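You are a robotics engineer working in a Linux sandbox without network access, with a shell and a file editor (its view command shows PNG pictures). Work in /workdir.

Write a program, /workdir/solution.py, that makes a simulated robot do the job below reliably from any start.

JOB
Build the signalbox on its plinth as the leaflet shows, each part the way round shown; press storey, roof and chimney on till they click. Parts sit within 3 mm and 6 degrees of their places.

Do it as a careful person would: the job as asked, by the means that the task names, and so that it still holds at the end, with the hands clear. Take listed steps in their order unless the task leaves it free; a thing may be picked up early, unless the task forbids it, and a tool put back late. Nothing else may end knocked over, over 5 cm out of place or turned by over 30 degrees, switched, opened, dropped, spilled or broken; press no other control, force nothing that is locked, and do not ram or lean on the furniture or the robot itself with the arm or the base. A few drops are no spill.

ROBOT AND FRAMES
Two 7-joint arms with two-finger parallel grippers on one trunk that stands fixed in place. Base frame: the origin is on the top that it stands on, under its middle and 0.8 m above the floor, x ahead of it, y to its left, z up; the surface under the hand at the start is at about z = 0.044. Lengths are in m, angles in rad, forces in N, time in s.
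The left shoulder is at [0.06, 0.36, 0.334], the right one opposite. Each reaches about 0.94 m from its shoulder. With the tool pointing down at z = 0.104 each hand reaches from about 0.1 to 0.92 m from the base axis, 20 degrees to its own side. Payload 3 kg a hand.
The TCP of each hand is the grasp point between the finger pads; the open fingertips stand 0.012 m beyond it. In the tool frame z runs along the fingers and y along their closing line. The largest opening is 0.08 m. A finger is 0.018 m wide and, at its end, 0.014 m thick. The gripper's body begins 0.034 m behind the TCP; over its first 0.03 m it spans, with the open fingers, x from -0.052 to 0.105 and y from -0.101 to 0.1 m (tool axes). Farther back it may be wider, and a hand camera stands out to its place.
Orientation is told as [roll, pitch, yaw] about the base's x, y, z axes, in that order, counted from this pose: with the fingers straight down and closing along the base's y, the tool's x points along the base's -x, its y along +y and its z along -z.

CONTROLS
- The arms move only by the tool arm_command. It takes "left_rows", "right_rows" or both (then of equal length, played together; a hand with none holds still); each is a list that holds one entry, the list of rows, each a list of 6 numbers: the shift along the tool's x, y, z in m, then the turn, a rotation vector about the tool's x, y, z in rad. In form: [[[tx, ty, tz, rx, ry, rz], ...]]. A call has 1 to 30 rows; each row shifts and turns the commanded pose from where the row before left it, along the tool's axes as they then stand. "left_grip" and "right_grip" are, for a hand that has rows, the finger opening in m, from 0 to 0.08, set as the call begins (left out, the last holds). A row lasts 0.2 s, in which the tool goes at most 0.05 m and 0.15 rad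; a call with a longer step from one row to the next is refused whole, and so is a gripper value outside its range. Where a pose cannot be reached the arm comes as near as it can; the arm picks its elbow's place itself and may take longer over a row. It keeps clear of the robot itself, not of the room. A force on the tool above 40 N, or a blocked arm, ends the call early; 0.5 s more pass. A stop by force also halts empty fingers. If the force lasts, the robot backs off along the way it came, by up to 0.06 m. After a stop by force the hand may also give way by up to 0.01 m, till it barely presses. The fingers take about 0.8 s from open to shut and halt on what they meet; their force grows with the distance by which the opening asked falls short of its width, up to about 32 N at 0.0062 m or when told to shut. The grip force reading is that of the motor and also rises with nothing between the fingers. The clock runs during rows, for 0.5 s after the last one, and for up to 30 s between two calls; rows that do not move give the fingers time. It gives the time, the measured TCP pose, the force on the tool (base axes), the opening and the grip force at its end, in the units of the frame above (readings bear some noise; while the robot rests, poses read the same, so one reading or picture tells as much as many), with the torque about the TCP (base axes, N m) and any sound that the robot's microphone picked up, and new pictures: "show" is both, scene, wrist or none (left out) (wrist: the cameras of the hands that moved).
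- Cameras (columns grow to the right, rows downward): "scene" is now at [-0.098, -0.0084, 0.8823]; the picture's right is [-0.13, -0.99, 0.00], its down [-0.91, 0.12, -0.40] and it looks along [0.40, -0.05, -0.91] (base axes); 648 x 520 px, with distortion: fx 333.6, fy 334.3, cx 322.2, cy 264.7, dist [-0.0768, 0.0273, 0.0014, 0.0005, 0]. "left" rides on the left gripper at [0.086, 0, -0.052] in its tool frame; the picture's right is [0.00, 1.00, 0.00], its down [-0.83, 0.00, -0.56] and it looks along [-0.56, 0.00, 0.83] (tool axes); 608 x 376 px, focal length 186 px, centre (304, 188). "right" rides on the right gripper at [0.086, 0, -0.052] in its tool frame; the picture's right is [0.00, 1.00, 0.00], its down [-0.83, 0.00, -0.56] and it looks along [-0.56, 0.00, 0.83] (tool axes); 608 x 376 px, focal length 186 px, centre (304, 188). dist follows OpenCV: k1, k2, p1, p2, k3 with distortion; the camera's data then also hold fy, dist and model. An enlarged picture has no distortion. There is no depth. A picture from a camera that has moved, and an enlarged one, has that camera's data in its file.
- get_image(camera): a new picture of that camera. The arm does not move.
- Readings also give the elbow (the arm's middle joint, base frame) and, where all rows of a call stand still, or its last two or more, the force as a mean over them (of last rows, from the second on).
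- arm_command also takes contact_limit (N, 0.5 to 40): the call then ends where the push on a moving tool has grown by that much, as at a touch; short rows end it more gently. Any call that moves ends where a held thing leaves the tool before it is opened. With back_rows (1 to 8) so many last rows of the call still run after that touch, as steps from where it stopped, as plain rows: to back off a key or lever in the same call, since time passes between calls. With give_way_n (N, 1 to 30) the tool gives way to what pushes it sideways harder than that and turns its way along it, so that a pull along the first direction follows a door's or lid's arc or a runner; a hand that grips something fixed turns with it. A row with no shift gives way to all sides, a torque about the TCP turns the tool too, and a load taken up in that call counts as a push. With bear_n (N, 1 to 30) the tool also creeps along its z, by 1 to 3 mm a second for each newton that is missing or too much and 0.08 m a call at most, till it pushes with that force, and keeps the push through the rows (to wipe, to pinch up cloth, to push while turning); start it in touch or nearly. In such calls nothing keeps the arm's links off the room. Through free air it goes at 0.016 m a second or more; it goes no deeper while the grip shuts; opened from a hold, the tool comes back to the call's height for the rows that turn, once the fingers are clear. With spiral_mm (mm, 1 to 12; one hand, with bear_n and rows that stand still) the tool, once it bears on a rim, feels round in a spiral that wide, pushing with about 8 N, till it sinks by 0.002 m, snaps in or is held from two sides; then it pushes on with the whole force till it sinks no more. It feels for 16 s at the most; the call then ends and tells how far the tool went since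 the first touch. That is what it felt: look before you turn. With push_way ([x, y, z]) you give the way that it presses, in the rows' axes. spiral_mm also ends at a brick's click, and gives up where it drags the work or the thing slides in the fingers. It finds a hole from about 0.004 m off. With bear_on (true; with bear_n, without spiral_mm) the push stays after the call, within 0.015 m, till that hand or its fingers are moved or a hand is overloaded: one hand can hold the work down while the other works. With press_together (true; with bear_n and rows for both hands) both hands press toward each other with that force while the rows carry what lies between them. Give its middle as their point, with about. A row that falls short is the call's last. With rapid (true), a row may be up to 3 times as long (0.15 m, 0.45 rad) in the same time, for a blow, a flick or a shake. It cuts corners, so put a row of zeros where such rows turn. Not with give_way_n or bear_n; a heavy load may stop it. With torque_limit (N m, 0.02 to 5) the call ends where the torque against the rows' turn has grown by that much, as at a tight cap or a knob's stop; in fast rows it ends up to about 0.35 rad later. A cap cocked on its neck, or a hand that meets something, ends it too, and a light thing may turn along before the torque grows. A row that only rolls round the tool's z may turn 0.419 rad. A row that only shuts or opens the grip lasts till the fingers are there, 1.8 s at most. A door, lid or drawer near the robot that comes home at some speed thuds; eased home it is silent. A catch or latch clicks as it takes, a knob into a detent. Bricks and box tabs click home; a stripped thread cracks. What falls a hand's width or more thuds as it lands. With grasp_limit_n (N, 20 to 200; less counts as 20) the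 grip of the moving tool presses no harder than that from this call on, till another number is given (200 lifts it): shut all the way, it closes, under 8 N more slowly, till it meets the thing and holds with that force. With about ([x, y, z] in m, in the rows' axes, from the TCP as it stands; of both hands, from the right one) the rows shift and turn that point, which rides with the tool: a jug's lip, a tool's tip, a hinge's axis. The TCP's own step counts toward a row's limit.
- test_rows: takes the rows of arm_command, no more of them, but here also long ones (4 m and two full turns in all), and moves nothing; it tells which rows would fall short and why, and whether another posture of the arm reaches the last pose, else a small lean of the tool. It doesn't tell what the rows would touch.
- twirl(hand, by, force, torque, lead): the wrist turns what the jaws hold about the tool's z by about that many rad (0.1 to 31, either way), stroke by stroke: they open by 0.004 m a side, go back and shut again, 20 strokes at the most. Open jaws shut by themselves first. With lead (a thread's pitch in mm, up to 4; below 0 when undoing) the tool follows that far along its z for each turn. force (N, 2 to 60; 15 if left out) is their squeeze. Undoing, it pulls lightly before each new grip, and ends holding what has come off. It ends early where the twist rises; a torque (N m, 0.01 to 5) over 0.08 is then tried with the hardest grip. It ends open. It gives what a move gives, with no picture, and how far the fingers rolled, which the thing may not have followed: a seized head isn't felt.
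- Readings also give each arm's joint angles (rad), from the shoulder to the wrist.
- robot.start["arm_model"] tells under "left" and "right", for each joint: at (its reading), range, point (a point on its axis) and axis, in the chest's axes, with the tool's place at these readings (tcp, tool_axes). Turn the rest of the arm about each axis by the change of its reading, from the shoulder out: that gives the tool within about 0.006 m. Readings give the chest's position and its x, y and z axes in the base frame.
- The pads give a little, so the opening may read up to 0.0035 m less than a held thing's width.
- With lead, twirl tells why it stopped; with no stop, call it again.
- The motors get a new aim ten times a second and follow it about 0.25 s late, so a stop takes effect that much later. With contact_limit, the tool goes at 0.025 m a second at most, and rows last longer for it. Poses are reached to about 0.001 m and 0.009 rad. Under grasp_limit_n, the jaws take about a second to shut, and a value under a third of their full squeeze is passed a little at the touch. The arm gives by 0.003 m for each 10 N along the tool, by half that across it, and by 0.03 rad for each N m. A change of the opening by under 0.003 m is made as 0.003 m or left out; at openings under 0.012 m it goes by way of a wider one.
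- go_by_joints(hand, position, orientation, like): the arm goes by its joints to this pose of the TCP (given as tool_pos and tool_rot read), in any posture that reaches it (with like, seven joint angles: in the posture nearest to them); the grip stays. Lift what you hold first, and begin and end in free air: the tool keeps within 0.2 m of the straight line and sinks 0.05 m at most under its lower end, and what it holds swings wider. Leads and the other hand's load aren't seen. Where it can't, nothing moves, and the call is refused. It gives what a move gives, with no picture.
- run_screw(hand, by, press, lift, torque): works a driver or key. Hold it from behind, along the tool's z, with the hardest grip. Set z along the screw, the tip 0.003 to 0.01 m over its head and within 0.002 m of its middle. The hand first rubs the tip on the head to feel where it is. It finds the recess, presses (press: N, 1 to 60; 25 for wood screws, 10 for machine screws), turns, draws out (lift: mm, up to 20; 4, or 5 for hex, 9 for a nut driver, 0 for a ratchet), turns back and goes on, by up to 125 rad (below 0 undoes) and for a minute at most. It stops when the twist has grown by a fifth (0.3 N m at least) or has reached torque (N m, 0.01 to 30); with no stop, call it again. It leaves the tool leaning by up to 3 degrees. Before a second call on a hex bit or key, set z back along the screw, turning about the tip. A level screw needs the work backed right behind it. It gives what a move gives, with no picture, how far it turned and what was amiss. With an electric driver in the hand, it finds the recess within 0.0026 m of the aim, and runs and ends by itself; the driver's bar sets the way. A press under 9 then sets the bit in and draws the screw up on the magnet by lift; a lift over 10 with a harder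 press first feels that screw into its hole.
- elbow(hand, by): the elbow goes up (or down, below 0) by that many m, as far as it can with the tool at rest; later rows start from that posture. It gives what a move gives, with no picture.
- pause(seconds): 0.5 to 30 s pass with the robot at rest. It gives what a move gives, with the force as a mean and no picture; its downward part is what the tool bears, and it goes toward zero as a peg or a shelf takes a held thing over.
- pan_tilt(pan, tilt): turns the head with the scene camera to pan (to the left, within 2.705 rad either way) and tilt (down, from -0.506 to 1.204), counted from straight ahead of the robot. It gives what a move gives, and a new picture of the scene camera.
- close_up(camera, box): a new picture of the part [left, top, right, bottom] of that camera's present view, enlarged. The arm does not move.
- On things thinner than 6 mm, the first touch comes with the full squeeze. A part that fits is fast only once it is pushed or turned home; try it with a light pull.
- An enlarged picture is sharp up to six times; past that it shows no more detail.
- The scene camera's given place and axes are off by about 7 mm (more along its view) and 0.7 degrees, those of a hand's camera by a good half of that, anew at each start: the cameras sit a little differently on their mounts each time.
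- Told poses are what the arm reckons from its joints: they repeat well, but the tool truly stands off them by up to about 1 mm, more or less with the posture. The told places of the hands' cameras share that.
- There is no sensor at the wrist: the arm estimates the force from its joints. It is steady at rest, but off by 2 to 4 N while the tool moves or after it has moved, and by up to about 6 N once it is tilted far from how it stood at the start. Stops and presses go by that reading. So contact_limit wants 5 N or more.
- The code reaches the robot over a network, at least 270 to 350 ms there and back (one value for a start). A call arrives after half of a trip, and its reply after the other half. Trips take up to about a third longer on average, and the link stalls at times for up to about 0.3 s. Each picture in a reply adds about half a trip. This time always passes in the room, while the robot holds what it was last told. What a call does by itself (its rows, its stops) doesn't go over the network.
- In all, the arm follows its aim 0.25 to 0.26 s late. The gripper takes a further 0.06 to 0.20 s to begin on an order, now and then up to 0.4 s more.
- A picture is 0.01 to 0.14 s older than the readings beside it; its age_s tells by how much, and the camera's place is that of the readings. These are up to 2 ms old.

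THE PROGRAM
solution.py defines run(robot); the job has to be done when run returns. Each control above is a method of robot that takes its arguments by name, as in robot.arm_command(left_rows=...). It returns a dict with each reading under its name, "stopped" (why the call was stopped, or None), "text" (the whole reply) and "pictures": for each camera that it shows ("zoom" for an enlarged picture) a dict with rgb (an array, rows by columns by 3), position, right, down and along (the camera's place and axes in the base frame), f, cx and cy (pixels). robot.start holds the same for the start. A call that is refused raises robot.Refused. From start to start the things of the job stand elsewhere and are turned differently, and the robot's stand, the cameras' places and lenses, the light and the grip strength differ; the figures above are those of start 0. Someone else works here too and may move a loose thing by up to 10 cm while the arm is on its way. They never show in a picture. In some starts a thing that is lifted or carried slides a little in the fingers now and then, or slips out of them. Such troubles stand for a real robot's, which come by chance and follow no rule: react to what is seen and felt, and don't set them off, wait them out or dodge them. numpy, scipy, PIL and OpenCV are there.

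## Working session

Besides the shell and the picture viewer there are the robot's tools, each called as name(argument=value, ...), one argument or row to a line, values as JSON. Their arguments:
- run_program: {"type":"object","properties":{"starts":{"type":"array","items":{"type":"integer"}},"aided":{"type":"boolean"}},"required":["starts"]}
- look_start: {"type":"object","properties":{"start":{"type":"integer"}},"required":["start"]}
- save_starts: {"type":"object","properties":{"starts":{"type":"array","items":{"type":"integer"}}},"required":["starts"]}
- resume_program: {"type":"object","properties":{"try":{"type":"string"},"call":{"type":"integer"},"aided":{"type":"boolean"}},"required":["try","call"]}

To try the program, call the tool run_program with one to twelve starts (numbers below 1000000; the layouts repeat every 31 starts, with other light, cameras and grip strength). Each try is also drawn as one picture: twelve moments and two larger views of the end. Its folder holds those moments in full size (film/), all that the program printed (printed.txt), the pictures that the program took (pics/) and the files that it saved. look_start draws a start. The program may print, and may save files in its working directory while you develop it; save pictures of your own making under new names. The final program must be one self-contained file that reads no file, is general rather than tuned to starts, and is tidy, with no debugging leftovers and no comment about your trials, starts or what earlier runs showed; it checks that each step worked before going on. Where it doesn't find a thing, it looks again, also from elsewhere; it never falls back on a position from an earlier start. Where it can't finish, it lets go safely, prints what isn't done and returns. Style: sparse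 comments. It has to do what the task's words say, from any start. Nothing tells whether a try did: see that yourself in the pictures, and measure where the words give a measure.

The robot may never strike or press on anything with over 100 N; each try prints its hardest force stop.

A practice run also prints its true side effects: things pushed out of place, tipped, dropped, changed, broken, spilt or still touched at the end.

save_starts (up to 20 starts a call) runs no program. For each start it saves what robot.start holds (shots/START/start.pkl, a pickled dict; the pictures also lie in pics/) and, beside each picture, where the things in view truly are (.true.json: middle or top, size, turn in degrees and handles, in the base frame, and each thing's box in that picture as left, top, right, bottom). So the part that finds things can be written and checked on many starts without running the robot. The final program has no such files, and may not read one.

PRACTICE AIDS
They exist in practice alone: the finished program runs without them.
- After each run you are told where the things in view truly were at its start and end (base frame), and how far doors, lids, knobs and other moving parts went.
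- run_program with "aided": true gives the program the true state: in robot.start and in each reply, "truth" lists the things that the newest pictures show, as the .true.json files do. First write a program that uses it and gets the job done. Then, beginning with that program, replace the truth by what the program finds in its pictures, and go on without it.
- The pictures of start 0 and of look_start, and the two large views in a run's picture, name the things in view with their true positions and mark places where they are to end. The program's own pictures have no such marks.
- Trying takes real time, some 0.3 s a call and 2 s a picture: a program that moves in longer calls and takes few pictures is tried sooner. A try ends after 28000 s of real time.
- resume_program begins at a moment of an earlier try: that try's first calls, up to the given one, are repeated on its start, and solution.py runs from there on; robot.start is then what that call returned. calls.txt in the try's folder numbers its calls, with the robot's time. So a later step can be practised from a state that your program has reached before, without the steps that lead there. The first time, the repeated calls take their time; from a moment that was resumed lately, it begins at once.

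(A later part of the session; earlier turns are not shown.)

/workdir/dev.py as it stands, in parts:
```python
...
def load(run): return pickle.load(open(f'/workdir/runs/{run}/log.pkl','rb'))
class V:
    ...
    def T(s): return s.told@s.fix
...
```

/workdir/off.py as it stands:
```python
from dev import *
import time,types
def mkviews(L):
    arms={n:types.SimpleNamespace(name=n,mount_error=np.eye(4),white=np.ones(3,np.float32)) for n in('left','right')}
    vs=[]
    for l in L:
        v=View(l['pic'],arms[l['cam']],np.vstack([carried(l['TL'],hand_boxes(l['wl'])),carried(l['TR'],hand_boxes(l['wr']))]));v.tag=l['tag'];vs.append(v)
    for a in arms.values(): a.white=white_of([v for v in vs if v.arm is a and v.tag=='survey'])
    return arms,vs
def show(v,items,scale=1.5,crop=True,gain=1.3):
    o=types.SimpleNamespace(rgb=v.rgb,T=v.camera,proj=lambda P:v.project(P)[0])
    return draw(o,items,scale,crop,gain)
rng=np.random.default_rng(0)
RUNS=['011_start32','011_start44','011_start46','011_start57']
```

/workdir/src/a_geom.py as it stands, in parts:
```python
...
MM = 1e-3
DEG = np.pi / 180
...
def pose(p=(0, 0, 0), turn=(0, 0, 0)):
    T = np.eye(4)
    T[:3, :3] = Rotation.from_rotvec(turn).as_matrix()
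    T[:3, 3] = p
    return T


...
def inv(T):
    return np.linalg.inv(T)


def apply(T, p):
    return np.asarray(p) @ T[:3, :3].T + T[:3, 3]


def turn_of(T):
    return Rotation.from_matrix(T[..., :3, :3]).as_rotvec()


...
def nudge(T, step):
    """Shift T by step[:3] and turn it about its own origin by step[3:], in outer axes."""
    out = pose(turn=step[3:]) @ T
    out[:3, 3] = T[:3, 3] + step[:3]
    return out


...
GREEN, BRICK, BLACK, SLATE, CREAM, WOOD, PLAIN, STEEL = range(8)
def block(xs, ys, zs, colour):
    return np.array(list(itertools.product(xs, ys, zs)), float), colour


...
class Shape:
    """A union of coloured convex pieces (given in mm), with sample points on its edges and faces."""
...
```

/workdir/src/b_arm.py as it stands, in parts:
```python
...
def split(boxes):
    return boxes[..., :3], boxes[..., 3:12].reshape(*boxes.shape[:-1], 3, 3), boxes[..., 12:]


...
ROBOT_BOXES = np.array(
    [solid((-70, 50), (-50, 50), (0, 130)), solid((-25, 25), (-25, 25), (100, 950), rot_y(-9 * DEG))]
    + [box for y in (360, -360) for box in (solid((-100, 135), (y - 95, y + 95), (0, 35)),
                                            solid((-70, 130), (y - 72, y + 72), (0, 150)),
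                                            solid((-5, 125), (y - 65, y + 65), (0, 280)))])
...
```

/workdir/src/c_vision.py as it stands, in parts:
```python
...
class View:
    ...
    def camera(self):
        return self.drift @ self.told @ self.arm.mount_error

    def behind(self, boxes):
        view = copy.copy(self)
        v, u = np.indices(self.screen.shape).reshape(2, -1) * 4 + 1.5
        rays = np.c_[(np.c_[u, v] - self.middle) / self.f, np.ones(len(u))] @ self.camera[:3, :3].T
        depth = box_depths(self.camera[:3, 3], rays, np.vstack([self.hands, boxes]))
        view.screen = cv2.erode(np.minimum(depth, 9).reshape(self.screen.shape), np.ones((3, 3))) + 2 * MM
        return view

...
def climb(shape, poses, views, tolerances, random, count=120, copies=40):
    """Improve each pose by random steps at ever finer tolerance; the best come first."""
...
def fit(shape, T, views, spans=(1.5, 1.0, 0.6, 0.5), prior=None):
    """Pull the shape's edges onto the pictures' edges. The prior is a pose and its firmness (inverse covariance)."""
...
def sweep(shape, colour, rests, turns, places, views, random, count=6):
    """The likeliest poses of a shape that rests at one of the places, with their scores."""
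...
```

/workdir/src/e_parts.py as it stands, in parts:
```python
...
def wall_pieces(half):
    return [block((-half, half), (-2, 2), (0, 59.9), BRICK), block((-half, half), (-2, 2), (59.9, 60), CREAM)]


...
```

View /workdir/v/a.png

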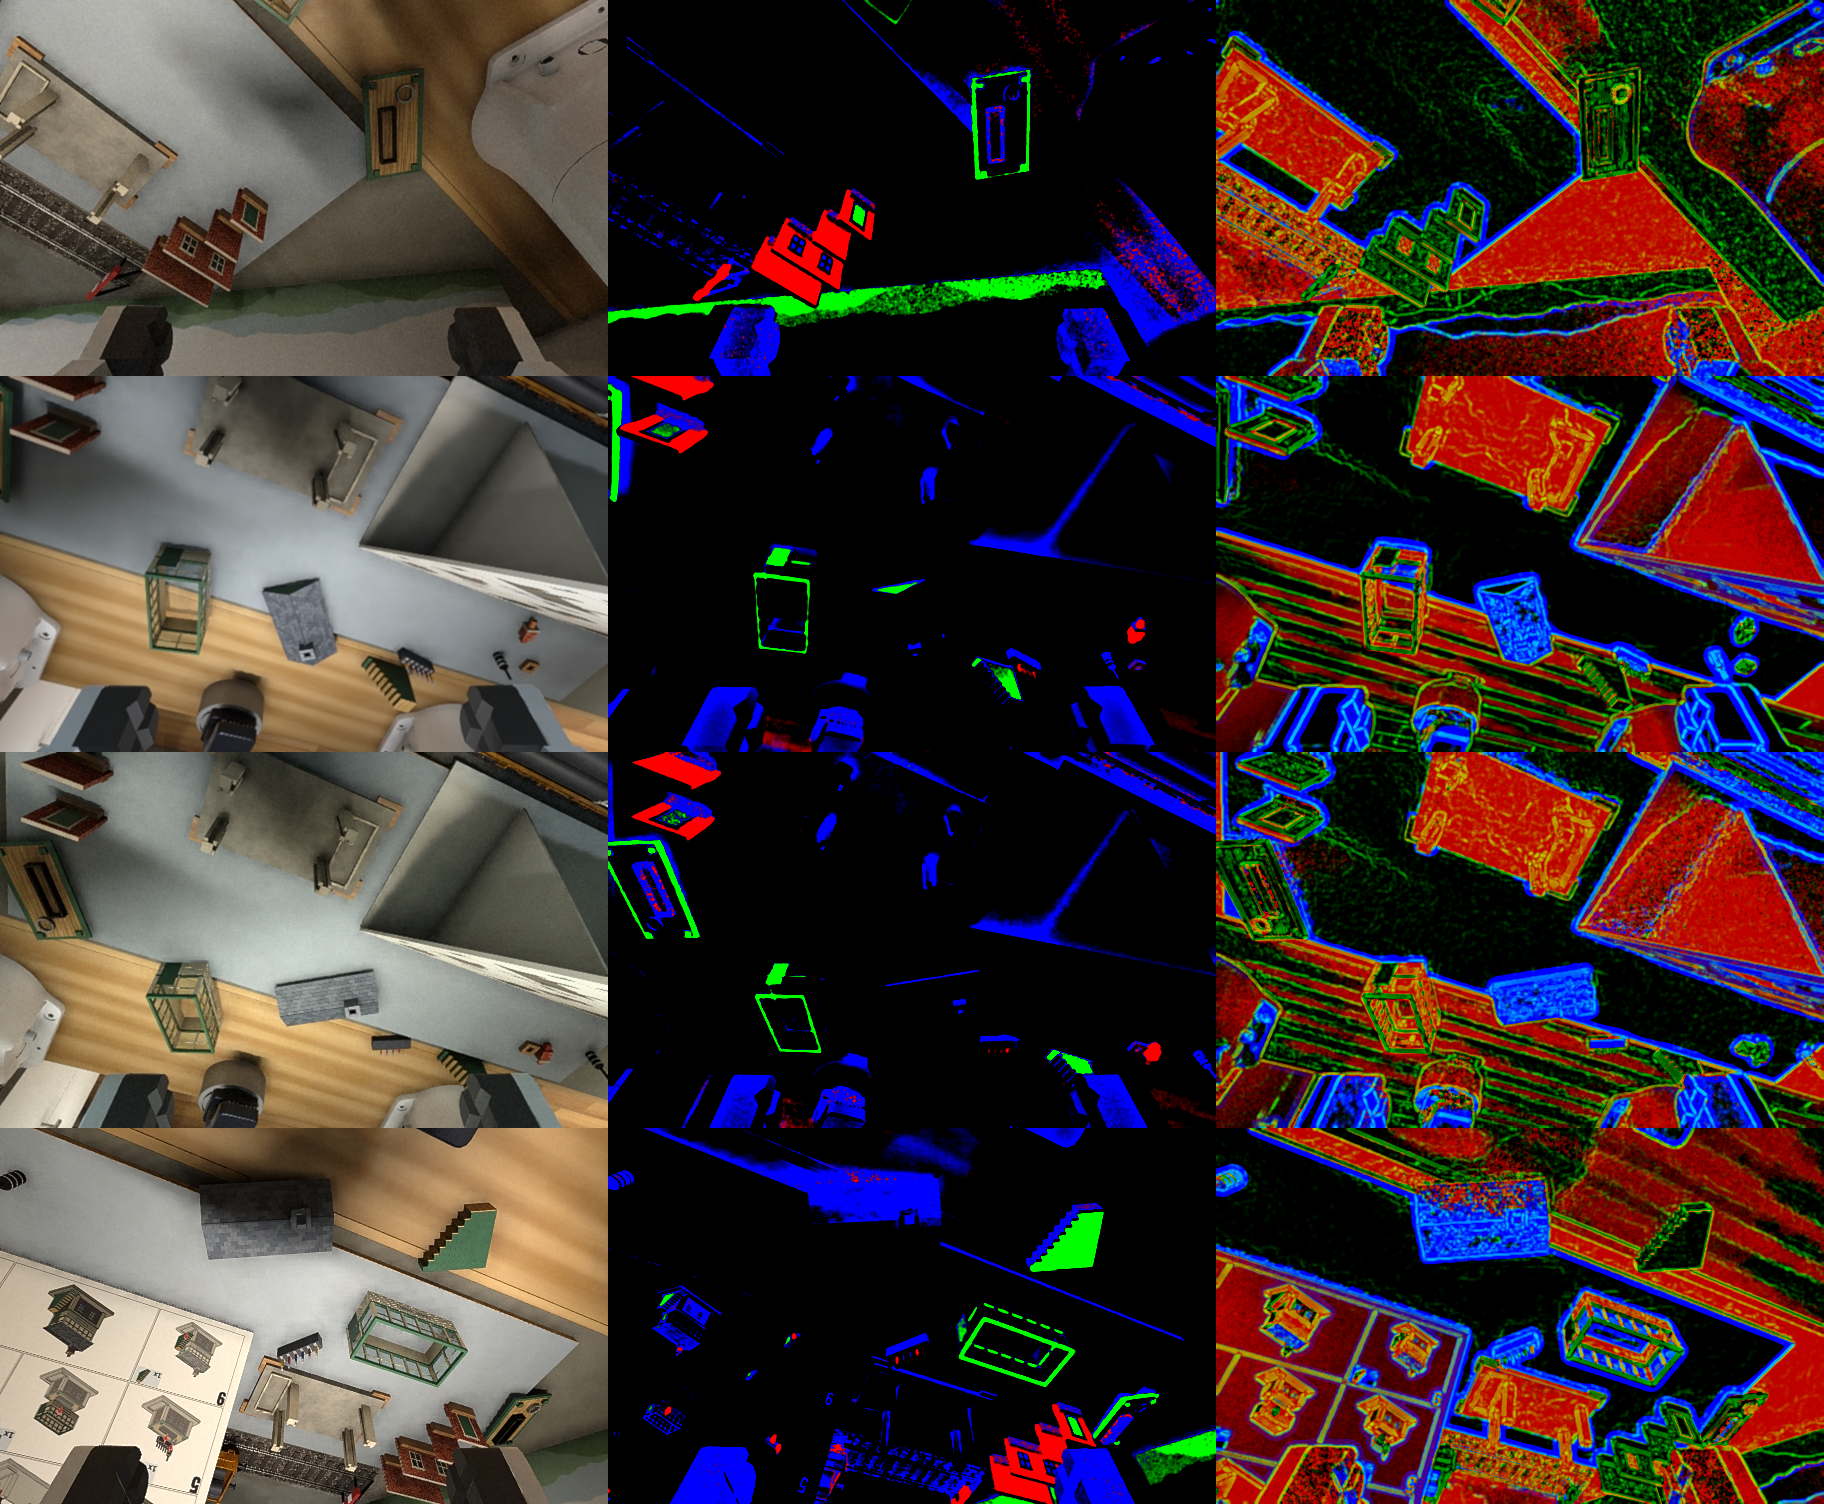

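```bash
cd /workdir && cat >> src/c_vision.py <<'E'


def calibrate(arm, shape, T, views, random):
    """Learn how a camera sits on its mount from its pictures of one standing shape; gives that shape's fit."""
    wobble = np.diag(np.repeat([0.3 * MM, 0.1 * DEG], 3) ** 2)
    slack = np.diag(np.r_[np.ones(6), np.repeat([6 * MM, 0.6 * DEG], 3) ** -2.0])
    for tolerances in ([0.008] * 5 + [0.004] * 5 + [0.002] * 5, [0.003] * 3 + [0.0015] * 4, [0.001]):
        rows = []
        for view in views:
            found = fit(shape, climb(shape, np.array([T] * 4), [view], tolerances, random, 200)[0][0], [view])
            R, lever = view.camera[:3, :3], apply(inv(view.camera), T[:3, 3])
            J = np.c_[np.eye(6), -np.block([[R, R @ np.cross(lever, np.eye(3))], [np.zeros((3, 3)), R]])]
            error = np.r_[found.pose[:3, 3] - T[:3, 3], turn_of(found.pose @ inv(T))]
            rows.append((J, error, inv(inv(found.firmness) + wobble) * found.share ** 2))
        now = np.r_[np.zeros(6), arm.mount_error[:3, 3], turn_of(arm.mount_error)]
        trust = np.ones(len(rows))
        for _ in range(8):
            step = np.linalg.solve(slack + sum(t * J.T @ W @ J for t, (J, _, W) in zip(trust, rows)),
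                                   sum(t * J.T @ W @ e for t, (J, e, W) in zip(trust, rows)) - slack @ now)
            trust = np.array([1 / (1 + (e - J @ step) @ W @ (e - J @ step) / 10) for J, e, W in rows])
        T, arm.mount_error = nudge(T, step[:6]), arm.mount_error @ pose(step[6:9], step[9:])
    return fit(shape, T, views)
E
cat >> off.py <<'E'
SH={n:Shape(globals()[n+'_pieces'](),2.5) for n in 'plinth window door floor heater lever storey roof chimney stairs'.split()}
SH['long']=Shape(wall_pieces(48.5),2.5);SH['short']=Shape(wall_pieces(22.5),2.5)
NAMES=dict(window='window wall',door='door wall',long='long blind wall',short='short blind wall',floor='plank floor',heater='black model heater',lever='lever frame',storey='glazed storey',roof='slate roof',chimney='brick chimney',stairs='green staircase')
def grid(xs,ys,z,step=0.007):
    x,y=np.meshgrid(np.arange(*xs,step),np.arange(*ys,step));return np.c_[x.ravel(),y.ravel(),np.full(x.size,z)]
def desc(T): return '%s %s'%(np.round(T[:3,3]*1e3,1),np.round(Rotation.from_matrix(T[:3,:3]).as_euler('xyz',True),2))
E
cat > t.py <<'E'
from off import *
CAL={}
for r in RUNS:
    L=load(r);arms,vs=mkviews(L);print(r,L[-1]['truth']['stone plinth']['centre'])
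    t=time.time();sv=[v.behind(ROBOT_BOXES) for v in vs[:6]]
    P,s=sweep(SH['plinth'],CREAM,[np.eye(4)],1,grid((0.2,0.65),(-0.25,0.35),0.014),sv,rng);print(time.time()-t,s,desc(P[0]))
    for a in arms.values():
        t=time.time();pv=[v.behind(ROBOT_BOXES) for v in vs if v.tag=='plinth' and v.arm is a]
        f=calibrate(a,SH['plinth'],P[0],pv,rng);print(a.name,round(time.time()-t,1),desc(f.pose),round(f.share,2),'fix',desc(a.mount_error),[round(fit(SH['plinth'],f.pose,[v]).share,2) for v in pv])
    CAL[r]=({n:a.mount_error for n,a in arms.items()},f.pose)
pickle.dump(CAL,open('cal.pkl','wb'))
E
python3 t.py
```

```text
011_start32 [0.429, 0.018, 0.049]
2.200670003890991 [0.314 0.225 0.224 0.222 0.215 0.214] [426.4  32.   25.7] [ -2.31  -2.83 -89.36]
left 1.3 [429.3  30.8  25.3] [ -0.01  -0.04 -89.75] 0.68 fix [-2.  -1.4 -8.5] [-0.04 -0.03 -0.28] [np.float64(0.91), np.float64(0.79), np.float64(0.85), np.float64(0.89)]
right 1.3 [429.7  30.8  24.9] [  0.07   0.08 -90.  ] 0.87 fix [-0.1  1.2 -0.4] [ 0.13  0.2  -0.33] [np.float64(0.92), np.float64(0.88), np.float64(0.81), np.float64(0.89)]
011_start44 [0.429, 0.068, 0.049]
1.9342284202575684 [0.399 0.28  0.248 0.202 0.198 0.197] [429.5  80.8  24. ] [  0.85   0.69 -90.33]
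left 1.2 [428.6  80.2  23.7] [  0.03  -0.05 -89.93] 0.86 fix [-1.5  0.3  2.6] [-0.01  0.    0.11] [np.float64(0.87), np.float64(0.79), np.float64(0.88), np.float64(0.89)]
right 1.3 [429.   81.1  24. ] [  0.05   0.05 -90.05] 0.86 fix [-1.8 -1.9 -4.3] [-0.26  0.3   0.05] [np.float64(0.9), np.float64(0.92), np.float64(0.86), np.float64(0.81)]
011_start46 [0.429, 0.068, 0.049]
1.684906005859375 [0.258 0.232 0.223 0.216 0.211 0.204] [429.1  85.4  29.2] [  2.87  -2.15 -93.06]
left 1.2 [428.5  79.9  23.6] [  0.02  -0.01 -89.95] 0.87 fix [-4.4 -4.1 -3.6] [ 0.4   0.01 -0.  ] [np.float64(0.86), np.float64(0.81), np.float64(0.92), np.float64(0.89)]
right 1.2 [429.   80.1  24.6] [  0.05  -0.02 -89.96] 0.89 fix [-0.6  1.3  4.4] [0.19 0.1  0.04] [np.float64(0.9), np.float64(0.93), np.float64(0.9), np.float64(0.82)]
011_start57 [0.429, 0.068, 0.049]
1.9142158031463623 [0.404 0.285 0.213 0.213 0.213 0.205] [427.4  81.1  28.7] [  0.41   0.65 -90.59]
left 1.2 [428.5  80.3  23.9] [  0.01  -0.02 -90.03] 0.89 fix [ 2.4 -2.3  1.1] [ 0.09 -0.31 -0.18] [np.float64(0.88), np.float64(0.83), np.float64(0.91), np.float64(0.91)]
right 1.3 [429.   79.5  23.5] [  0.01  -0.09 -90.02] 0.87 fix [ 0.  -4.5 -6.6] [-0.06  0.19  0.19] [np.float64(0.9), np.float64(0.92), np.float64(0.86), np.float64(0.81)]
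```

```bash
cd /workdir; ls; wc -l src/*.py *.py
```

```text
body.py
build_dev.sh
cal.pkl
cal19.py
calib_dev.py
dev.py
devhead.py
fix19.pkl
lg.py
lib0.py
m19.py
m_plinth.py
mont.py
off.py
pics
runs
shots
solution.py
src
start0
summ.py
t.py
v
  181 src/a_geom.py
  196 src/b_arm.py
  297 src/c_vision.py
  162 src/d_motion.py
   83 src/e_parts.py
   19 body.py
   19 cal19.py
   35 calib_dev.py
  140 dev.py
   55 devhead.py
   12 lg.py
   40 lib0.py
   11 m19.py
   26 m_plinth.py
   13 mont.py
   20 off.py
  584 solution.py
   13 summ.py
   11 t.py
 1917 total
```

```bash
cd /workdir; cat src/a_geom.py src/b_arm.py
```

```text
import collections
import copy
import itertools

import cv2
import numpy as np
from scipy.spatial import ConvexHull
from scipy.spatial.transform import Rotation

MM = 1e-3
DEG = np.pi / 180
UP = np.array([0.0, 0.0, 1.0])
DOWN = np.diag([-1.0, 1.0, -1.0, 1.0])


# ---------------------------------------------------------------- poses

def unit(v):
    return v / np.maximum(np.linalg.norm(v, axis=-1, keepdims=True), 1e-12)


def pose(p=(0, 0, 0), turn=(0, 0, 0)):
    T = np.eye(4)
    T[:3, :3] = Rotation.from_rotvec(turn).as_matrix()
    T[:3, 3] = p
    return T


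def shift(x=0.0, y=0.0, z=0.0):
    T = np.eye(4)
    T[:3, 3] = x, y, z
    return T


def rot_x(a):
    return pose(turn=(a, 0, 0))


def rot_y(a):
    return pose(turn=(0, a, 0))


def rot_z(a):
    return pose(turn=(0, 0, a))


def inv(T):
    return np.linalg.inv(T)


def apply(T, p):
    return np.asarray(p) @ T[:3, :3].T + T[:3, 3]


def turn_of(T):
    return Rotation.from_matrix(T[..., :3, :3]).as_rotvec()


def gap(A, B):
    return np.linalg.norm(A[:3, 3] - B[:3, 3]), np.linalg.norm(turn_of(inv(A) @ B))


def nudge(T, step):
    """Shift T by step[:3] and turn it about its own origin by step[3:], in outer axes."""
    out = pose(turn=step[3:]) @ T
    out[:3, 3] = T[:3, 3] + step[:3]
    return out


def blend(A, B, s):
    return nudge(A, s * np.r_[B[:3, 3] - A[:3, 3], turn_of(B @ inv(A))])


# ---------------------------------------------------------------- shapes

GREEN, BRICK, BLACK, SLATE, CREAM, WOOD, PLAIN, STEEL = range(8)


def block(xs, ys, zs, colour):
    return np.array(list(itertools.product(xs, ys, zs)), float), colour


def rod(x, y, radii, zs, colour, sides=16):
    a = (np.arange(sides) + 0.5) * 2 * np.pi / sides
    rings = [np.c_[x + r * np.cos(a), y + r * np.sin(a), np.full(sides, z)]
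             for r, z in zip(np.broadcast_to(radii, 2), zs)]
    return np.vstack(rings), colour


def rim(xs, ys, zs, width, colour):
    (x0, x1), (y0, y1) = xs, ys
    return [block(xs, (y0, y0 + width), zs, colour), block(xs, (y1 - width, y1), zs, colour),
            block((x0, x0 + width), (y0 + width, y1 - width), zs, colour),
            block((x1 - width, x1), (y0 + width, y1 - width), zs, colour)]


def mirrored(pieces, sx=(1, -1), sy=(1, -1)):
    return [(v * (a, b, 1), colour) for a in sx for b in sy for v, colour in pieces]


def sphere(n):
    z, a = 1 - (2 * np.arange(n) + 1) / n, np.arange(n) * np.pi * (3 - np.sqrt(5))
    return np.c_[np.sqrt(1 - z * z) * np.cos(a), np.sqrt(1 - z * z) * np.sin(a), z]


OUTLOOKS = sphere(240)


class Shape:
    """A union of coloured convex pieces (given in mm), with sample points on its edges and faces."""

    def __init__(self, pieces, spacing=3.0):
        random = np.random.default_rng(0)
        planes, edges, triangles = [], [], []
        for corners, _ in pieces:
            hull = ConvexHull(corners)
            faces = hull.equations
            triangles.append(np.concatenate([corners[hull.simplices] * MM, faces[:, None, :3]], 1))
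            faces = faces[[i for i, f in enumerate(faces) if not (np.abs(faces[:i] - f).max(1) < 1e-6).any()]]
            planes.append(faces * (1, 1, 1, MM))
            on = np.abs(corners @ faces[:, :3].T + faces[:, 3]) < 1e-6
            for i, j in zip(*np.nonzero(np.triu(on.astype(int) @ on.T == 2, 1))):
                run = corners[j] - corners[i]
                n = int(np.linalg.norm(run) / spacing + random.random())
                edges += [np.r_[(corners[i] + run * (k + 0.5) / n) * MM, unit(run), faces[on[i] & on[j], :3].ravel()]
                          for k in range(n)]
        self.planes = np.vstack(planes)
        self.first = np.cumsum([0] + [len(p) for p in planes[:-1]])
        self.colours = np.array([colour for _, colour in pieces])
        self.corners = np.vstack([v for v, _ in pieces]) * MM
        self.corners = self.corners[ConvexHull(self.corners).vertices]
        self.centre = (self.corners.min(0) + self.corners.max(0)) / 2
        self.radius = np.linalg.norm(self.corners - self.centre, axis=1).max()
        edges = random.permutation(np.array(edges))
        self.points, self.runs, self.normal_a, self.normal_b = np.split(edges[self._are_real(edges)], 4, axis=1)
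        self.smooth = (self.normal_a * self.normal_b).sum(1) > 0.85
        self._scatter_spots(np.vstack(triangles), random)
        eyes = self.centre + max(0.25, 2 * self.radius) * OUTLOOKS
        self.edge_shows = np.array([self.edges_seen(eye, 400) for eye in eyes])
        self.spot_shows = np.array([self.unhidden(eye, self.spots) for eye in eyes])

    def _scatter_spots(self, triangles, random):
        a, b, c, normals = triangles.transpose(1, 0, 2)
        area = np.linalg.norm(np.cross(b - a, c - a), axis=1)
        k = random.choice(len(area), 4000, p=area / area.sum())
        spots = np.einsum('nk,nkj->nj', random.dirichlet((1, 1, 1), len(k)), triangles[k, :3])
        colour = self.colours[self.piece_at(spots - 0.01 * MM * normals[k])]
        bare = (self.piece_at(spots + 0.05 * MM * normals[k]) < 0) & (colour < PLAIN)
        order = np.argsort(random.random(bare.sum()) * np.sqrt(np.bincount(colour[bare])[colour[bare]]))[:200]
        self.spots, self.spot_colours = spots[bare][order], colour[bare][order]

    def piece_at(self, p):
        inside = np.maximum.reduceat(p @ self.planes[:, :3].T + self.planes[:, 3], self.first, axis=1) < 0
        return np.where(inside.any(1), len(self.first) - 1 - inside[:, ::-1].argmax(1), -1)

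    def _are_real(self, edges):
        """Drop edges that are buried, or are seams in a flat face of one colour."""
        u = edges[:, 6:9]
        v = np.cross(edges[:, 3:6], u)
        ring = np.array([self.piece_at(edges[:, :3] + 0.1 * MM * (np.cos(a) * u + np.sin(a) * v))
                         for a in (np.arange(24) + 0.5) * np.pi / 12])
        filled = (ring >= 0).sum(0)
        colour = self.colours[ring]
        mixed = np.where(ring >= 0, colour, 99).min(0) != np.where(ring >= 0, colour, -1).max(0)
        smooth = (edges[:, 6:9] * edges[:, 9:]).sum(1) > 0.85
        return (filled > 0) & (filled < 24) & ((filled != 12) | mixed | smooth)

    def unhidden(self, eye, points):
        start = (eye @ self.planes[:, :3].T + self.planes[:, 3]).astype(np.float32)
        rate = ((points - eye) @ self.planes[:, :3].T).astype(np.float32)
        rate[rate == 0] = 1e-12
        t = -start / rate
        enter = np.maximum.reduceat(np.where(rate < 0, t, -np.inf), self.first, axis=1)
        leave = np.minimum.reduceat(np.where(rate > 0, t, np.inf), self.first, axis=1)
        hit = np.where(enter < leave - 1e-5, enter, np.inf).min(1)
        return (1 - hit) * np.linalg.norm(points - eye, axis=1) < 0.3 * MM

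    def edges_seen(self, eye, count=None):
        part = slice(count)
        facing_a, facing_b = (((eye - self.points[part]) * n[part]).sum(1) > 0 for n in (self.normal_a, self.normal_b))
        return self.unhidden(eye, self.points[part]) & np.where(self.smooth[part], facing_a != facing_b, facing_a | facing_b)


# ---------------------------------------------------------------- collision boxes

def solid(xs, ys, zs, T=np.eye(4)):
    """An oriented box (given in mm) as one row: centre, axes, half sizes."""
    span = np.array([xs, ys, zs]) * MM
    return np.r_[apply(T, span.mean(1)), T[:3, :3].ravel(), np.abs(span[:, 1] - span[:, 0]) / 2]


def split(boxes):
    return boxes[..., :3], boxes[..., 3:12].reshape(*boxes.shape[:-1], 3, 3), boxes[..., 12:]


def carried(T, boxes):
    c, R, h = split(np.asarray(boxes))
    turn = T[..., None, :3, :3]
    c = (turn @ c[..., None])[..., 0] + T[..., None, :3, 3]
    return np.concatenate([c, (turn @ R).reshape(*c.shape[:-1], 9), np.broadcast_to(h, c.shape)], -1)


def point_distance(points, boxes):
    c, R, h = split(boxes)
    local = points @ R.transpose(1, 0, 2).reshape(3, -1) - np.einsum('bi,bij->bj', c, R).ravel()
    out = np.abs(local.reshape(*points.shape[:-1], -1, 3)) - h
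    return np.sqrt((np.maximum(out, 0) ** 2).sum(-1)) + np.minimum(out.max(-1), 0)


def separation(moving, fixed, enough=0.03):
    """Least separating-axis gap between each set of moving boxes and the fixed boxes."""
    least = np.full(len(moving), enough)
    if not len(fixed):
        return least
    reach = np.linalg.norm(moving[..., 12:], axis=-1)[..., None]
    n, i, j = np.nonzero(point_distance(moving[..., :3], fixed) < reach + enough)
    (ca, Ra, ha), (cb, Rb, hb) = split(moving[n, i]), split(fixed[j])
    R = Ra.transpose(0, 2, 1) @ Rb
    t = ((cb - ca)[:, None] @ Ra)[:, 0]
    A = np.abs(R)
    gaps = [np.abs(t) - ha - (A @ hb[..., None])[..., 0],
            np.abs((t[:, None] @ R)[:, 0]) - hb - (ha[:, None] @ A)[:, 0]]
    p, q = [1, 2, 0], [2, 0, 1]
    for k, u, v in zip(range(3), p, q):
        length = np.sqrt(np.maximum(1 - R[:, k] ** 2, 0))
        apart = (np.abs(t[:, [v]] * R[:, u] - t[:, [u]] * R[:, v]) - ha[:, [u]] * A[:, v] - ha[:, [v]] * A[:, u]
                 - hb[:, p] * A[:, k][:, q] - hb[:, q] * A[:, k][:, p])
        gaps.append(np.where(length > 0.02, apart / np.maximum(length, 0.02), -1))
    np.minimum.at(least, n, np.hstack(gaps).max(1))
    return least


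PALM = np.array([
    solid((-20, 20), (-102, 102), (-108, -34)),
    solid((-53, -20), (-18, 18), (-80, -40)),
    solid((-14, 14), (-15, 15), (-14, 14), shift(0.092, 0, -0.064) @ rot_y(-34 * DEG)),
    solid((-32, 32), (-6, 6), (-6, 6), shift(0.056, 0, -0.084) @ rot_y(-20 * DEG)),
    solid((-45, 45), (-45, 45), (-160, -96)),
    solid((-12, 12), (-104, 104), (-128, -108)),
    solid((-75, -20), (-75, 75), (-150, -108)),
])


def finger_boxes(width):
    w = width / MM / 2
    return np.array([box for s in (1, -1) for box in (
        solid((-9, 9), (s * w, s * (w + 14.5)), (-8, 12)),
        solid((-10, 10), (s * (w + 6), s * (w + 21)), (-18, -8)),
        solid((-10.5, 10.5), (s * (w + 6), s * (w + 27)), (-34, -18)))])


def hand_boxes(width):
    return np.vstack([PALM, finger_boxes(width)])


ROBOT_BOXES = np.array(
    [solid((-70, 50), (-50, 50), (0, 130)), solid((-25, 25), (-25, 25), (100, 950), rot_y(-9 * DEG))]
    + [box for y in (360, -360) for box in (solid((-100, 135), (y - 95, y + 95), (0, 35)),
                                            solid((-70, 130), (y - 72, y + 72), (0, 150)),
                                            solid((-5, 125), (y - 65, y + 65), (0, 280)))])


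# ---------------------------------------------------------------- arm kinematics

def turn_between(axis, u, v):
    return np.arctan2(np.cross(u, v) @ axis, (u * v).sum(-1) - (u @ axis) * (v @ axis))


def two_turns(outer, inner, u, v, side):
    """Angles about two axes at right angles that take u to v, and whether there are any."""
    along_outer, along_inner = v @ outer, u @ inner
    rest = (v * v).sum(-1) - along_outer ** 2 - along_inner ** 2
    between = (np.multiply.outer(along_outer, outer) + np.multiply.outer(along_inner, inner)
               + np.multiply.outer(side * np.sqrt(np.abs(rest)), np.cross(outer, inner)))
    return turn_between(outer, between, v), turn_between(inner, u, between), rest > 0


class Kinematics:
    def __init__(self, model, chest):
        self.zero = np.array(model['at'])
        self.low, self.high = np.array(model['range']).T
        self.axes = unit(np.array(model['axis']))
        self.points = np.array(model['point']) + chest
        self.tool = np.eye(4)
        self.tool[:3, :3] = Rotation.from_matrix(np.array(model['tool_axes']).T).as_matrix()
        self.tool[:3, 3] = np.array(model['tcp']) + chest
        self.cross = np.array([np.cross(np.eye(3), a) for a in self.axes])
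        self._place_balls()

    def _place_balls(self):
        shoulder, _, upper, elbow, wrist = self.points[:5]
        a = self.axes
        fore = a[4] * np.sign(a[4] @ (wrist - elbow))
        balls = [(0, shoulder + s * 0.06 * a[1], 0.072) for s in (1, -1)]
        balls += [(1, shoulder + s * (upper - shoulder), 0.062) for s in (0.35, 0.6, 0.85)]
        balls += [(2, elbow + s * 0.055 * a[3], 0.068) for s in (1, -1)]
        balls += [(4, wrist - back * fore - out * a[5], r) for back, out, r in (
            (0.34, 0, 0.062), (0.28, 0, 0.062), (0.21, 0, 0.06), (0.14, 0.04, 0.05),
            (0.07, 0.07, 0.045), (0, 0.07, 0.058), (0, 0, 0.055))]
        balls += [(5, apply(self.tool, (0, 0, z)), 0.05) for z in (-0.19, -0.25)]
        balls += [(5, (wrist + apply(self.tool, (0, 0, -0.21))) / 2, 0.055)]
        self.arm_balls = len(balls)
        balls += [(6, apply(self.tool, p), r) for p, r in (
            ((0, 0, -0.135), 0.06), ((0, 0, -0.07), 0.055), ((0, 0.07, -0.075), 0.048),
            ((0, -0.07, -0.075), 0.048), ((0.09, 0, -0.065), 0.028),
            ((0, 0.04, -0.008), 0.03), ((0, -0.04, -0.008), 0.03))]
        self.ball_link, self.ball_at, self.ball_size = (np.array(x) for x in zip(*balls))

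    def spin(self, joint, angles):
        t, K = np.asarray(angles)[:, None, None], self.cross[joint]
        return np.eye(3) + np.sin(t) * K + (1 - np.cos(t)) * (K @ K)

    def frames(self, q):
        t = (np.atleast_2d(q) - self.zero)[..., None, None]
        G = np.zeros((len(t), 7, 4, 4))
        G[..., :3, :3] = np.eye(3) + np.sin(t) * self.cross + (1 - np.cos(t)) * (self.cross @ self.cross)
        G[..., :3, 3] = self.points - (G[..., :3, :3] @ self.points[..., None])[..., 0]
        G[..., 3, 3] = 1
        for i in range(1, 7):
            G[:, i] = G[:, i - 1] @ G[:, i]
        return G

    def forward(self, q):
        return self.frames(q)[:, 6] @ self.tool

    def balls(self, q):
        G = self.frames(q)[:, self.ball_link]
        return (G[..., :3, :3] @ self.ball_at[..., None])[..., 0] + G[..., :3, 3]

    def follow(self, goals, q, steps=6):
        """Postures that the arm comes to when it moves from q to nearby tool poses, and whether it gets there."""
        q = np.array(q, float)
        for k in range(steps + 1):
            G = self.frames(q)
            T = G[:, 6] @ self.tool
            error = np.c_[goals[:, :3, 3] - T[:, :3, 3],
                          0.3 * turn_of(goals[:, :3, :3] @ T[:, :3, :3].transpose(0, 2, 1))]
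            if k == steps:
                return q, np.linalg.norm(error, axis=1) < 0.001
            axes = (G[..., :3, :3] @ self.axes[..., None])[..., 0]
            points = (G[..., :3, :3] @ self.points[..., None])[..., 0] + G[..., :3, 3]
            Jt = np.concatenate([np.cross(axes, T[:, None, :3, 3] - points), 0.3 * axes], 2)
            step = (Jt @ np.linalg.solve(Jt.transpose(0, 2, 1) @ Jt + 1e-4 * np.eye(6), error[..., None]))[..., 0]
            q += step / np.maximum(1, np.abs(step).max(1, keepdims=True) / 0.25)
            q = np.clip(q, self.low + 0.03, self.high - 0.03)

    def postures(self, goals, rolls=40):
        """All postures for a batch of tool poses, over a sweep of the last joint: which pose, and joint angles."""
        a, p = self.axes, self.points
        shoulder, elbow, wrist = p[0], p[3], p[4]
        which = np.repeat(np.arange(len(goals)), rolls)
        t7 = np.tile(np.linspace(self.low[6] + 0.1, self.high[6] - 0.1, rolls), len(goals)) - self.zero[6]
        G = (goals @ inv(self.tool))[which]
        R6 = G[:, :3, :3] @ self.spin(6, -t7)
        to_shoulder = shoulder - (R6 @ (wrist - p[6]) + G[:, :3, :3] @ p[6] + G[:, :3, 3])
        fore, upper = wrist - elbow, shoulder - elbow
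        bend = (fore @ fore + upper @ upper - (to_shoulder ** 2).sum(1)) / (2 * np.sqrt((fore @ fore) * (upper @ upper)))
        now = turn_between(a[3], fore, upper)
        t4 = now - np.sign(now) * np.arccos(np.clip(bend, -1, 1))
        R4 = self.spin(3, t4)
        found = []
        for side in (1, -1):
            t5, t6, fits = two_turns(a[4], a[5], (to_shoulder[:, None] @ R6)[:, 0], upper @ R4 - fore, side)
            R3 = R6 @ (R4 @ self.spin(4, t5) @ self.spin(5, t6)).transpose(0, 2, 1)
            for flip in (1, -1):
                t1, t2, _ = two_turns(a[0], a[1], a[2], R3 @ a[2], flip)
                rest = (self.spin(0, t1) @ self.spin(1, t2)).transpose(0, 2, 1) @ R3
                q = self.zero + np.c_[t1, t2, turn_between(a[2], a[1], rest @ a[1]), t4, t5, t6, t7]
                middle = (self.low + self.high) / 2
                q = (q - middle + np.pi) % (2 * np.pi) + middle - np.pi
                good = fits & (np.abs(bend) < 1) & (self.slack(q) > 0.05) & (np.abs(q[:, 2]) < 2.0)
                found.append(np.c_[which, q][good])
        found = np.vstack(found)
        return found[:, 0].astype(int), found[:, 1:]

    def slack(self, q):
        return np.minimum(q - self.low, self.high - q).min(-1)
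```

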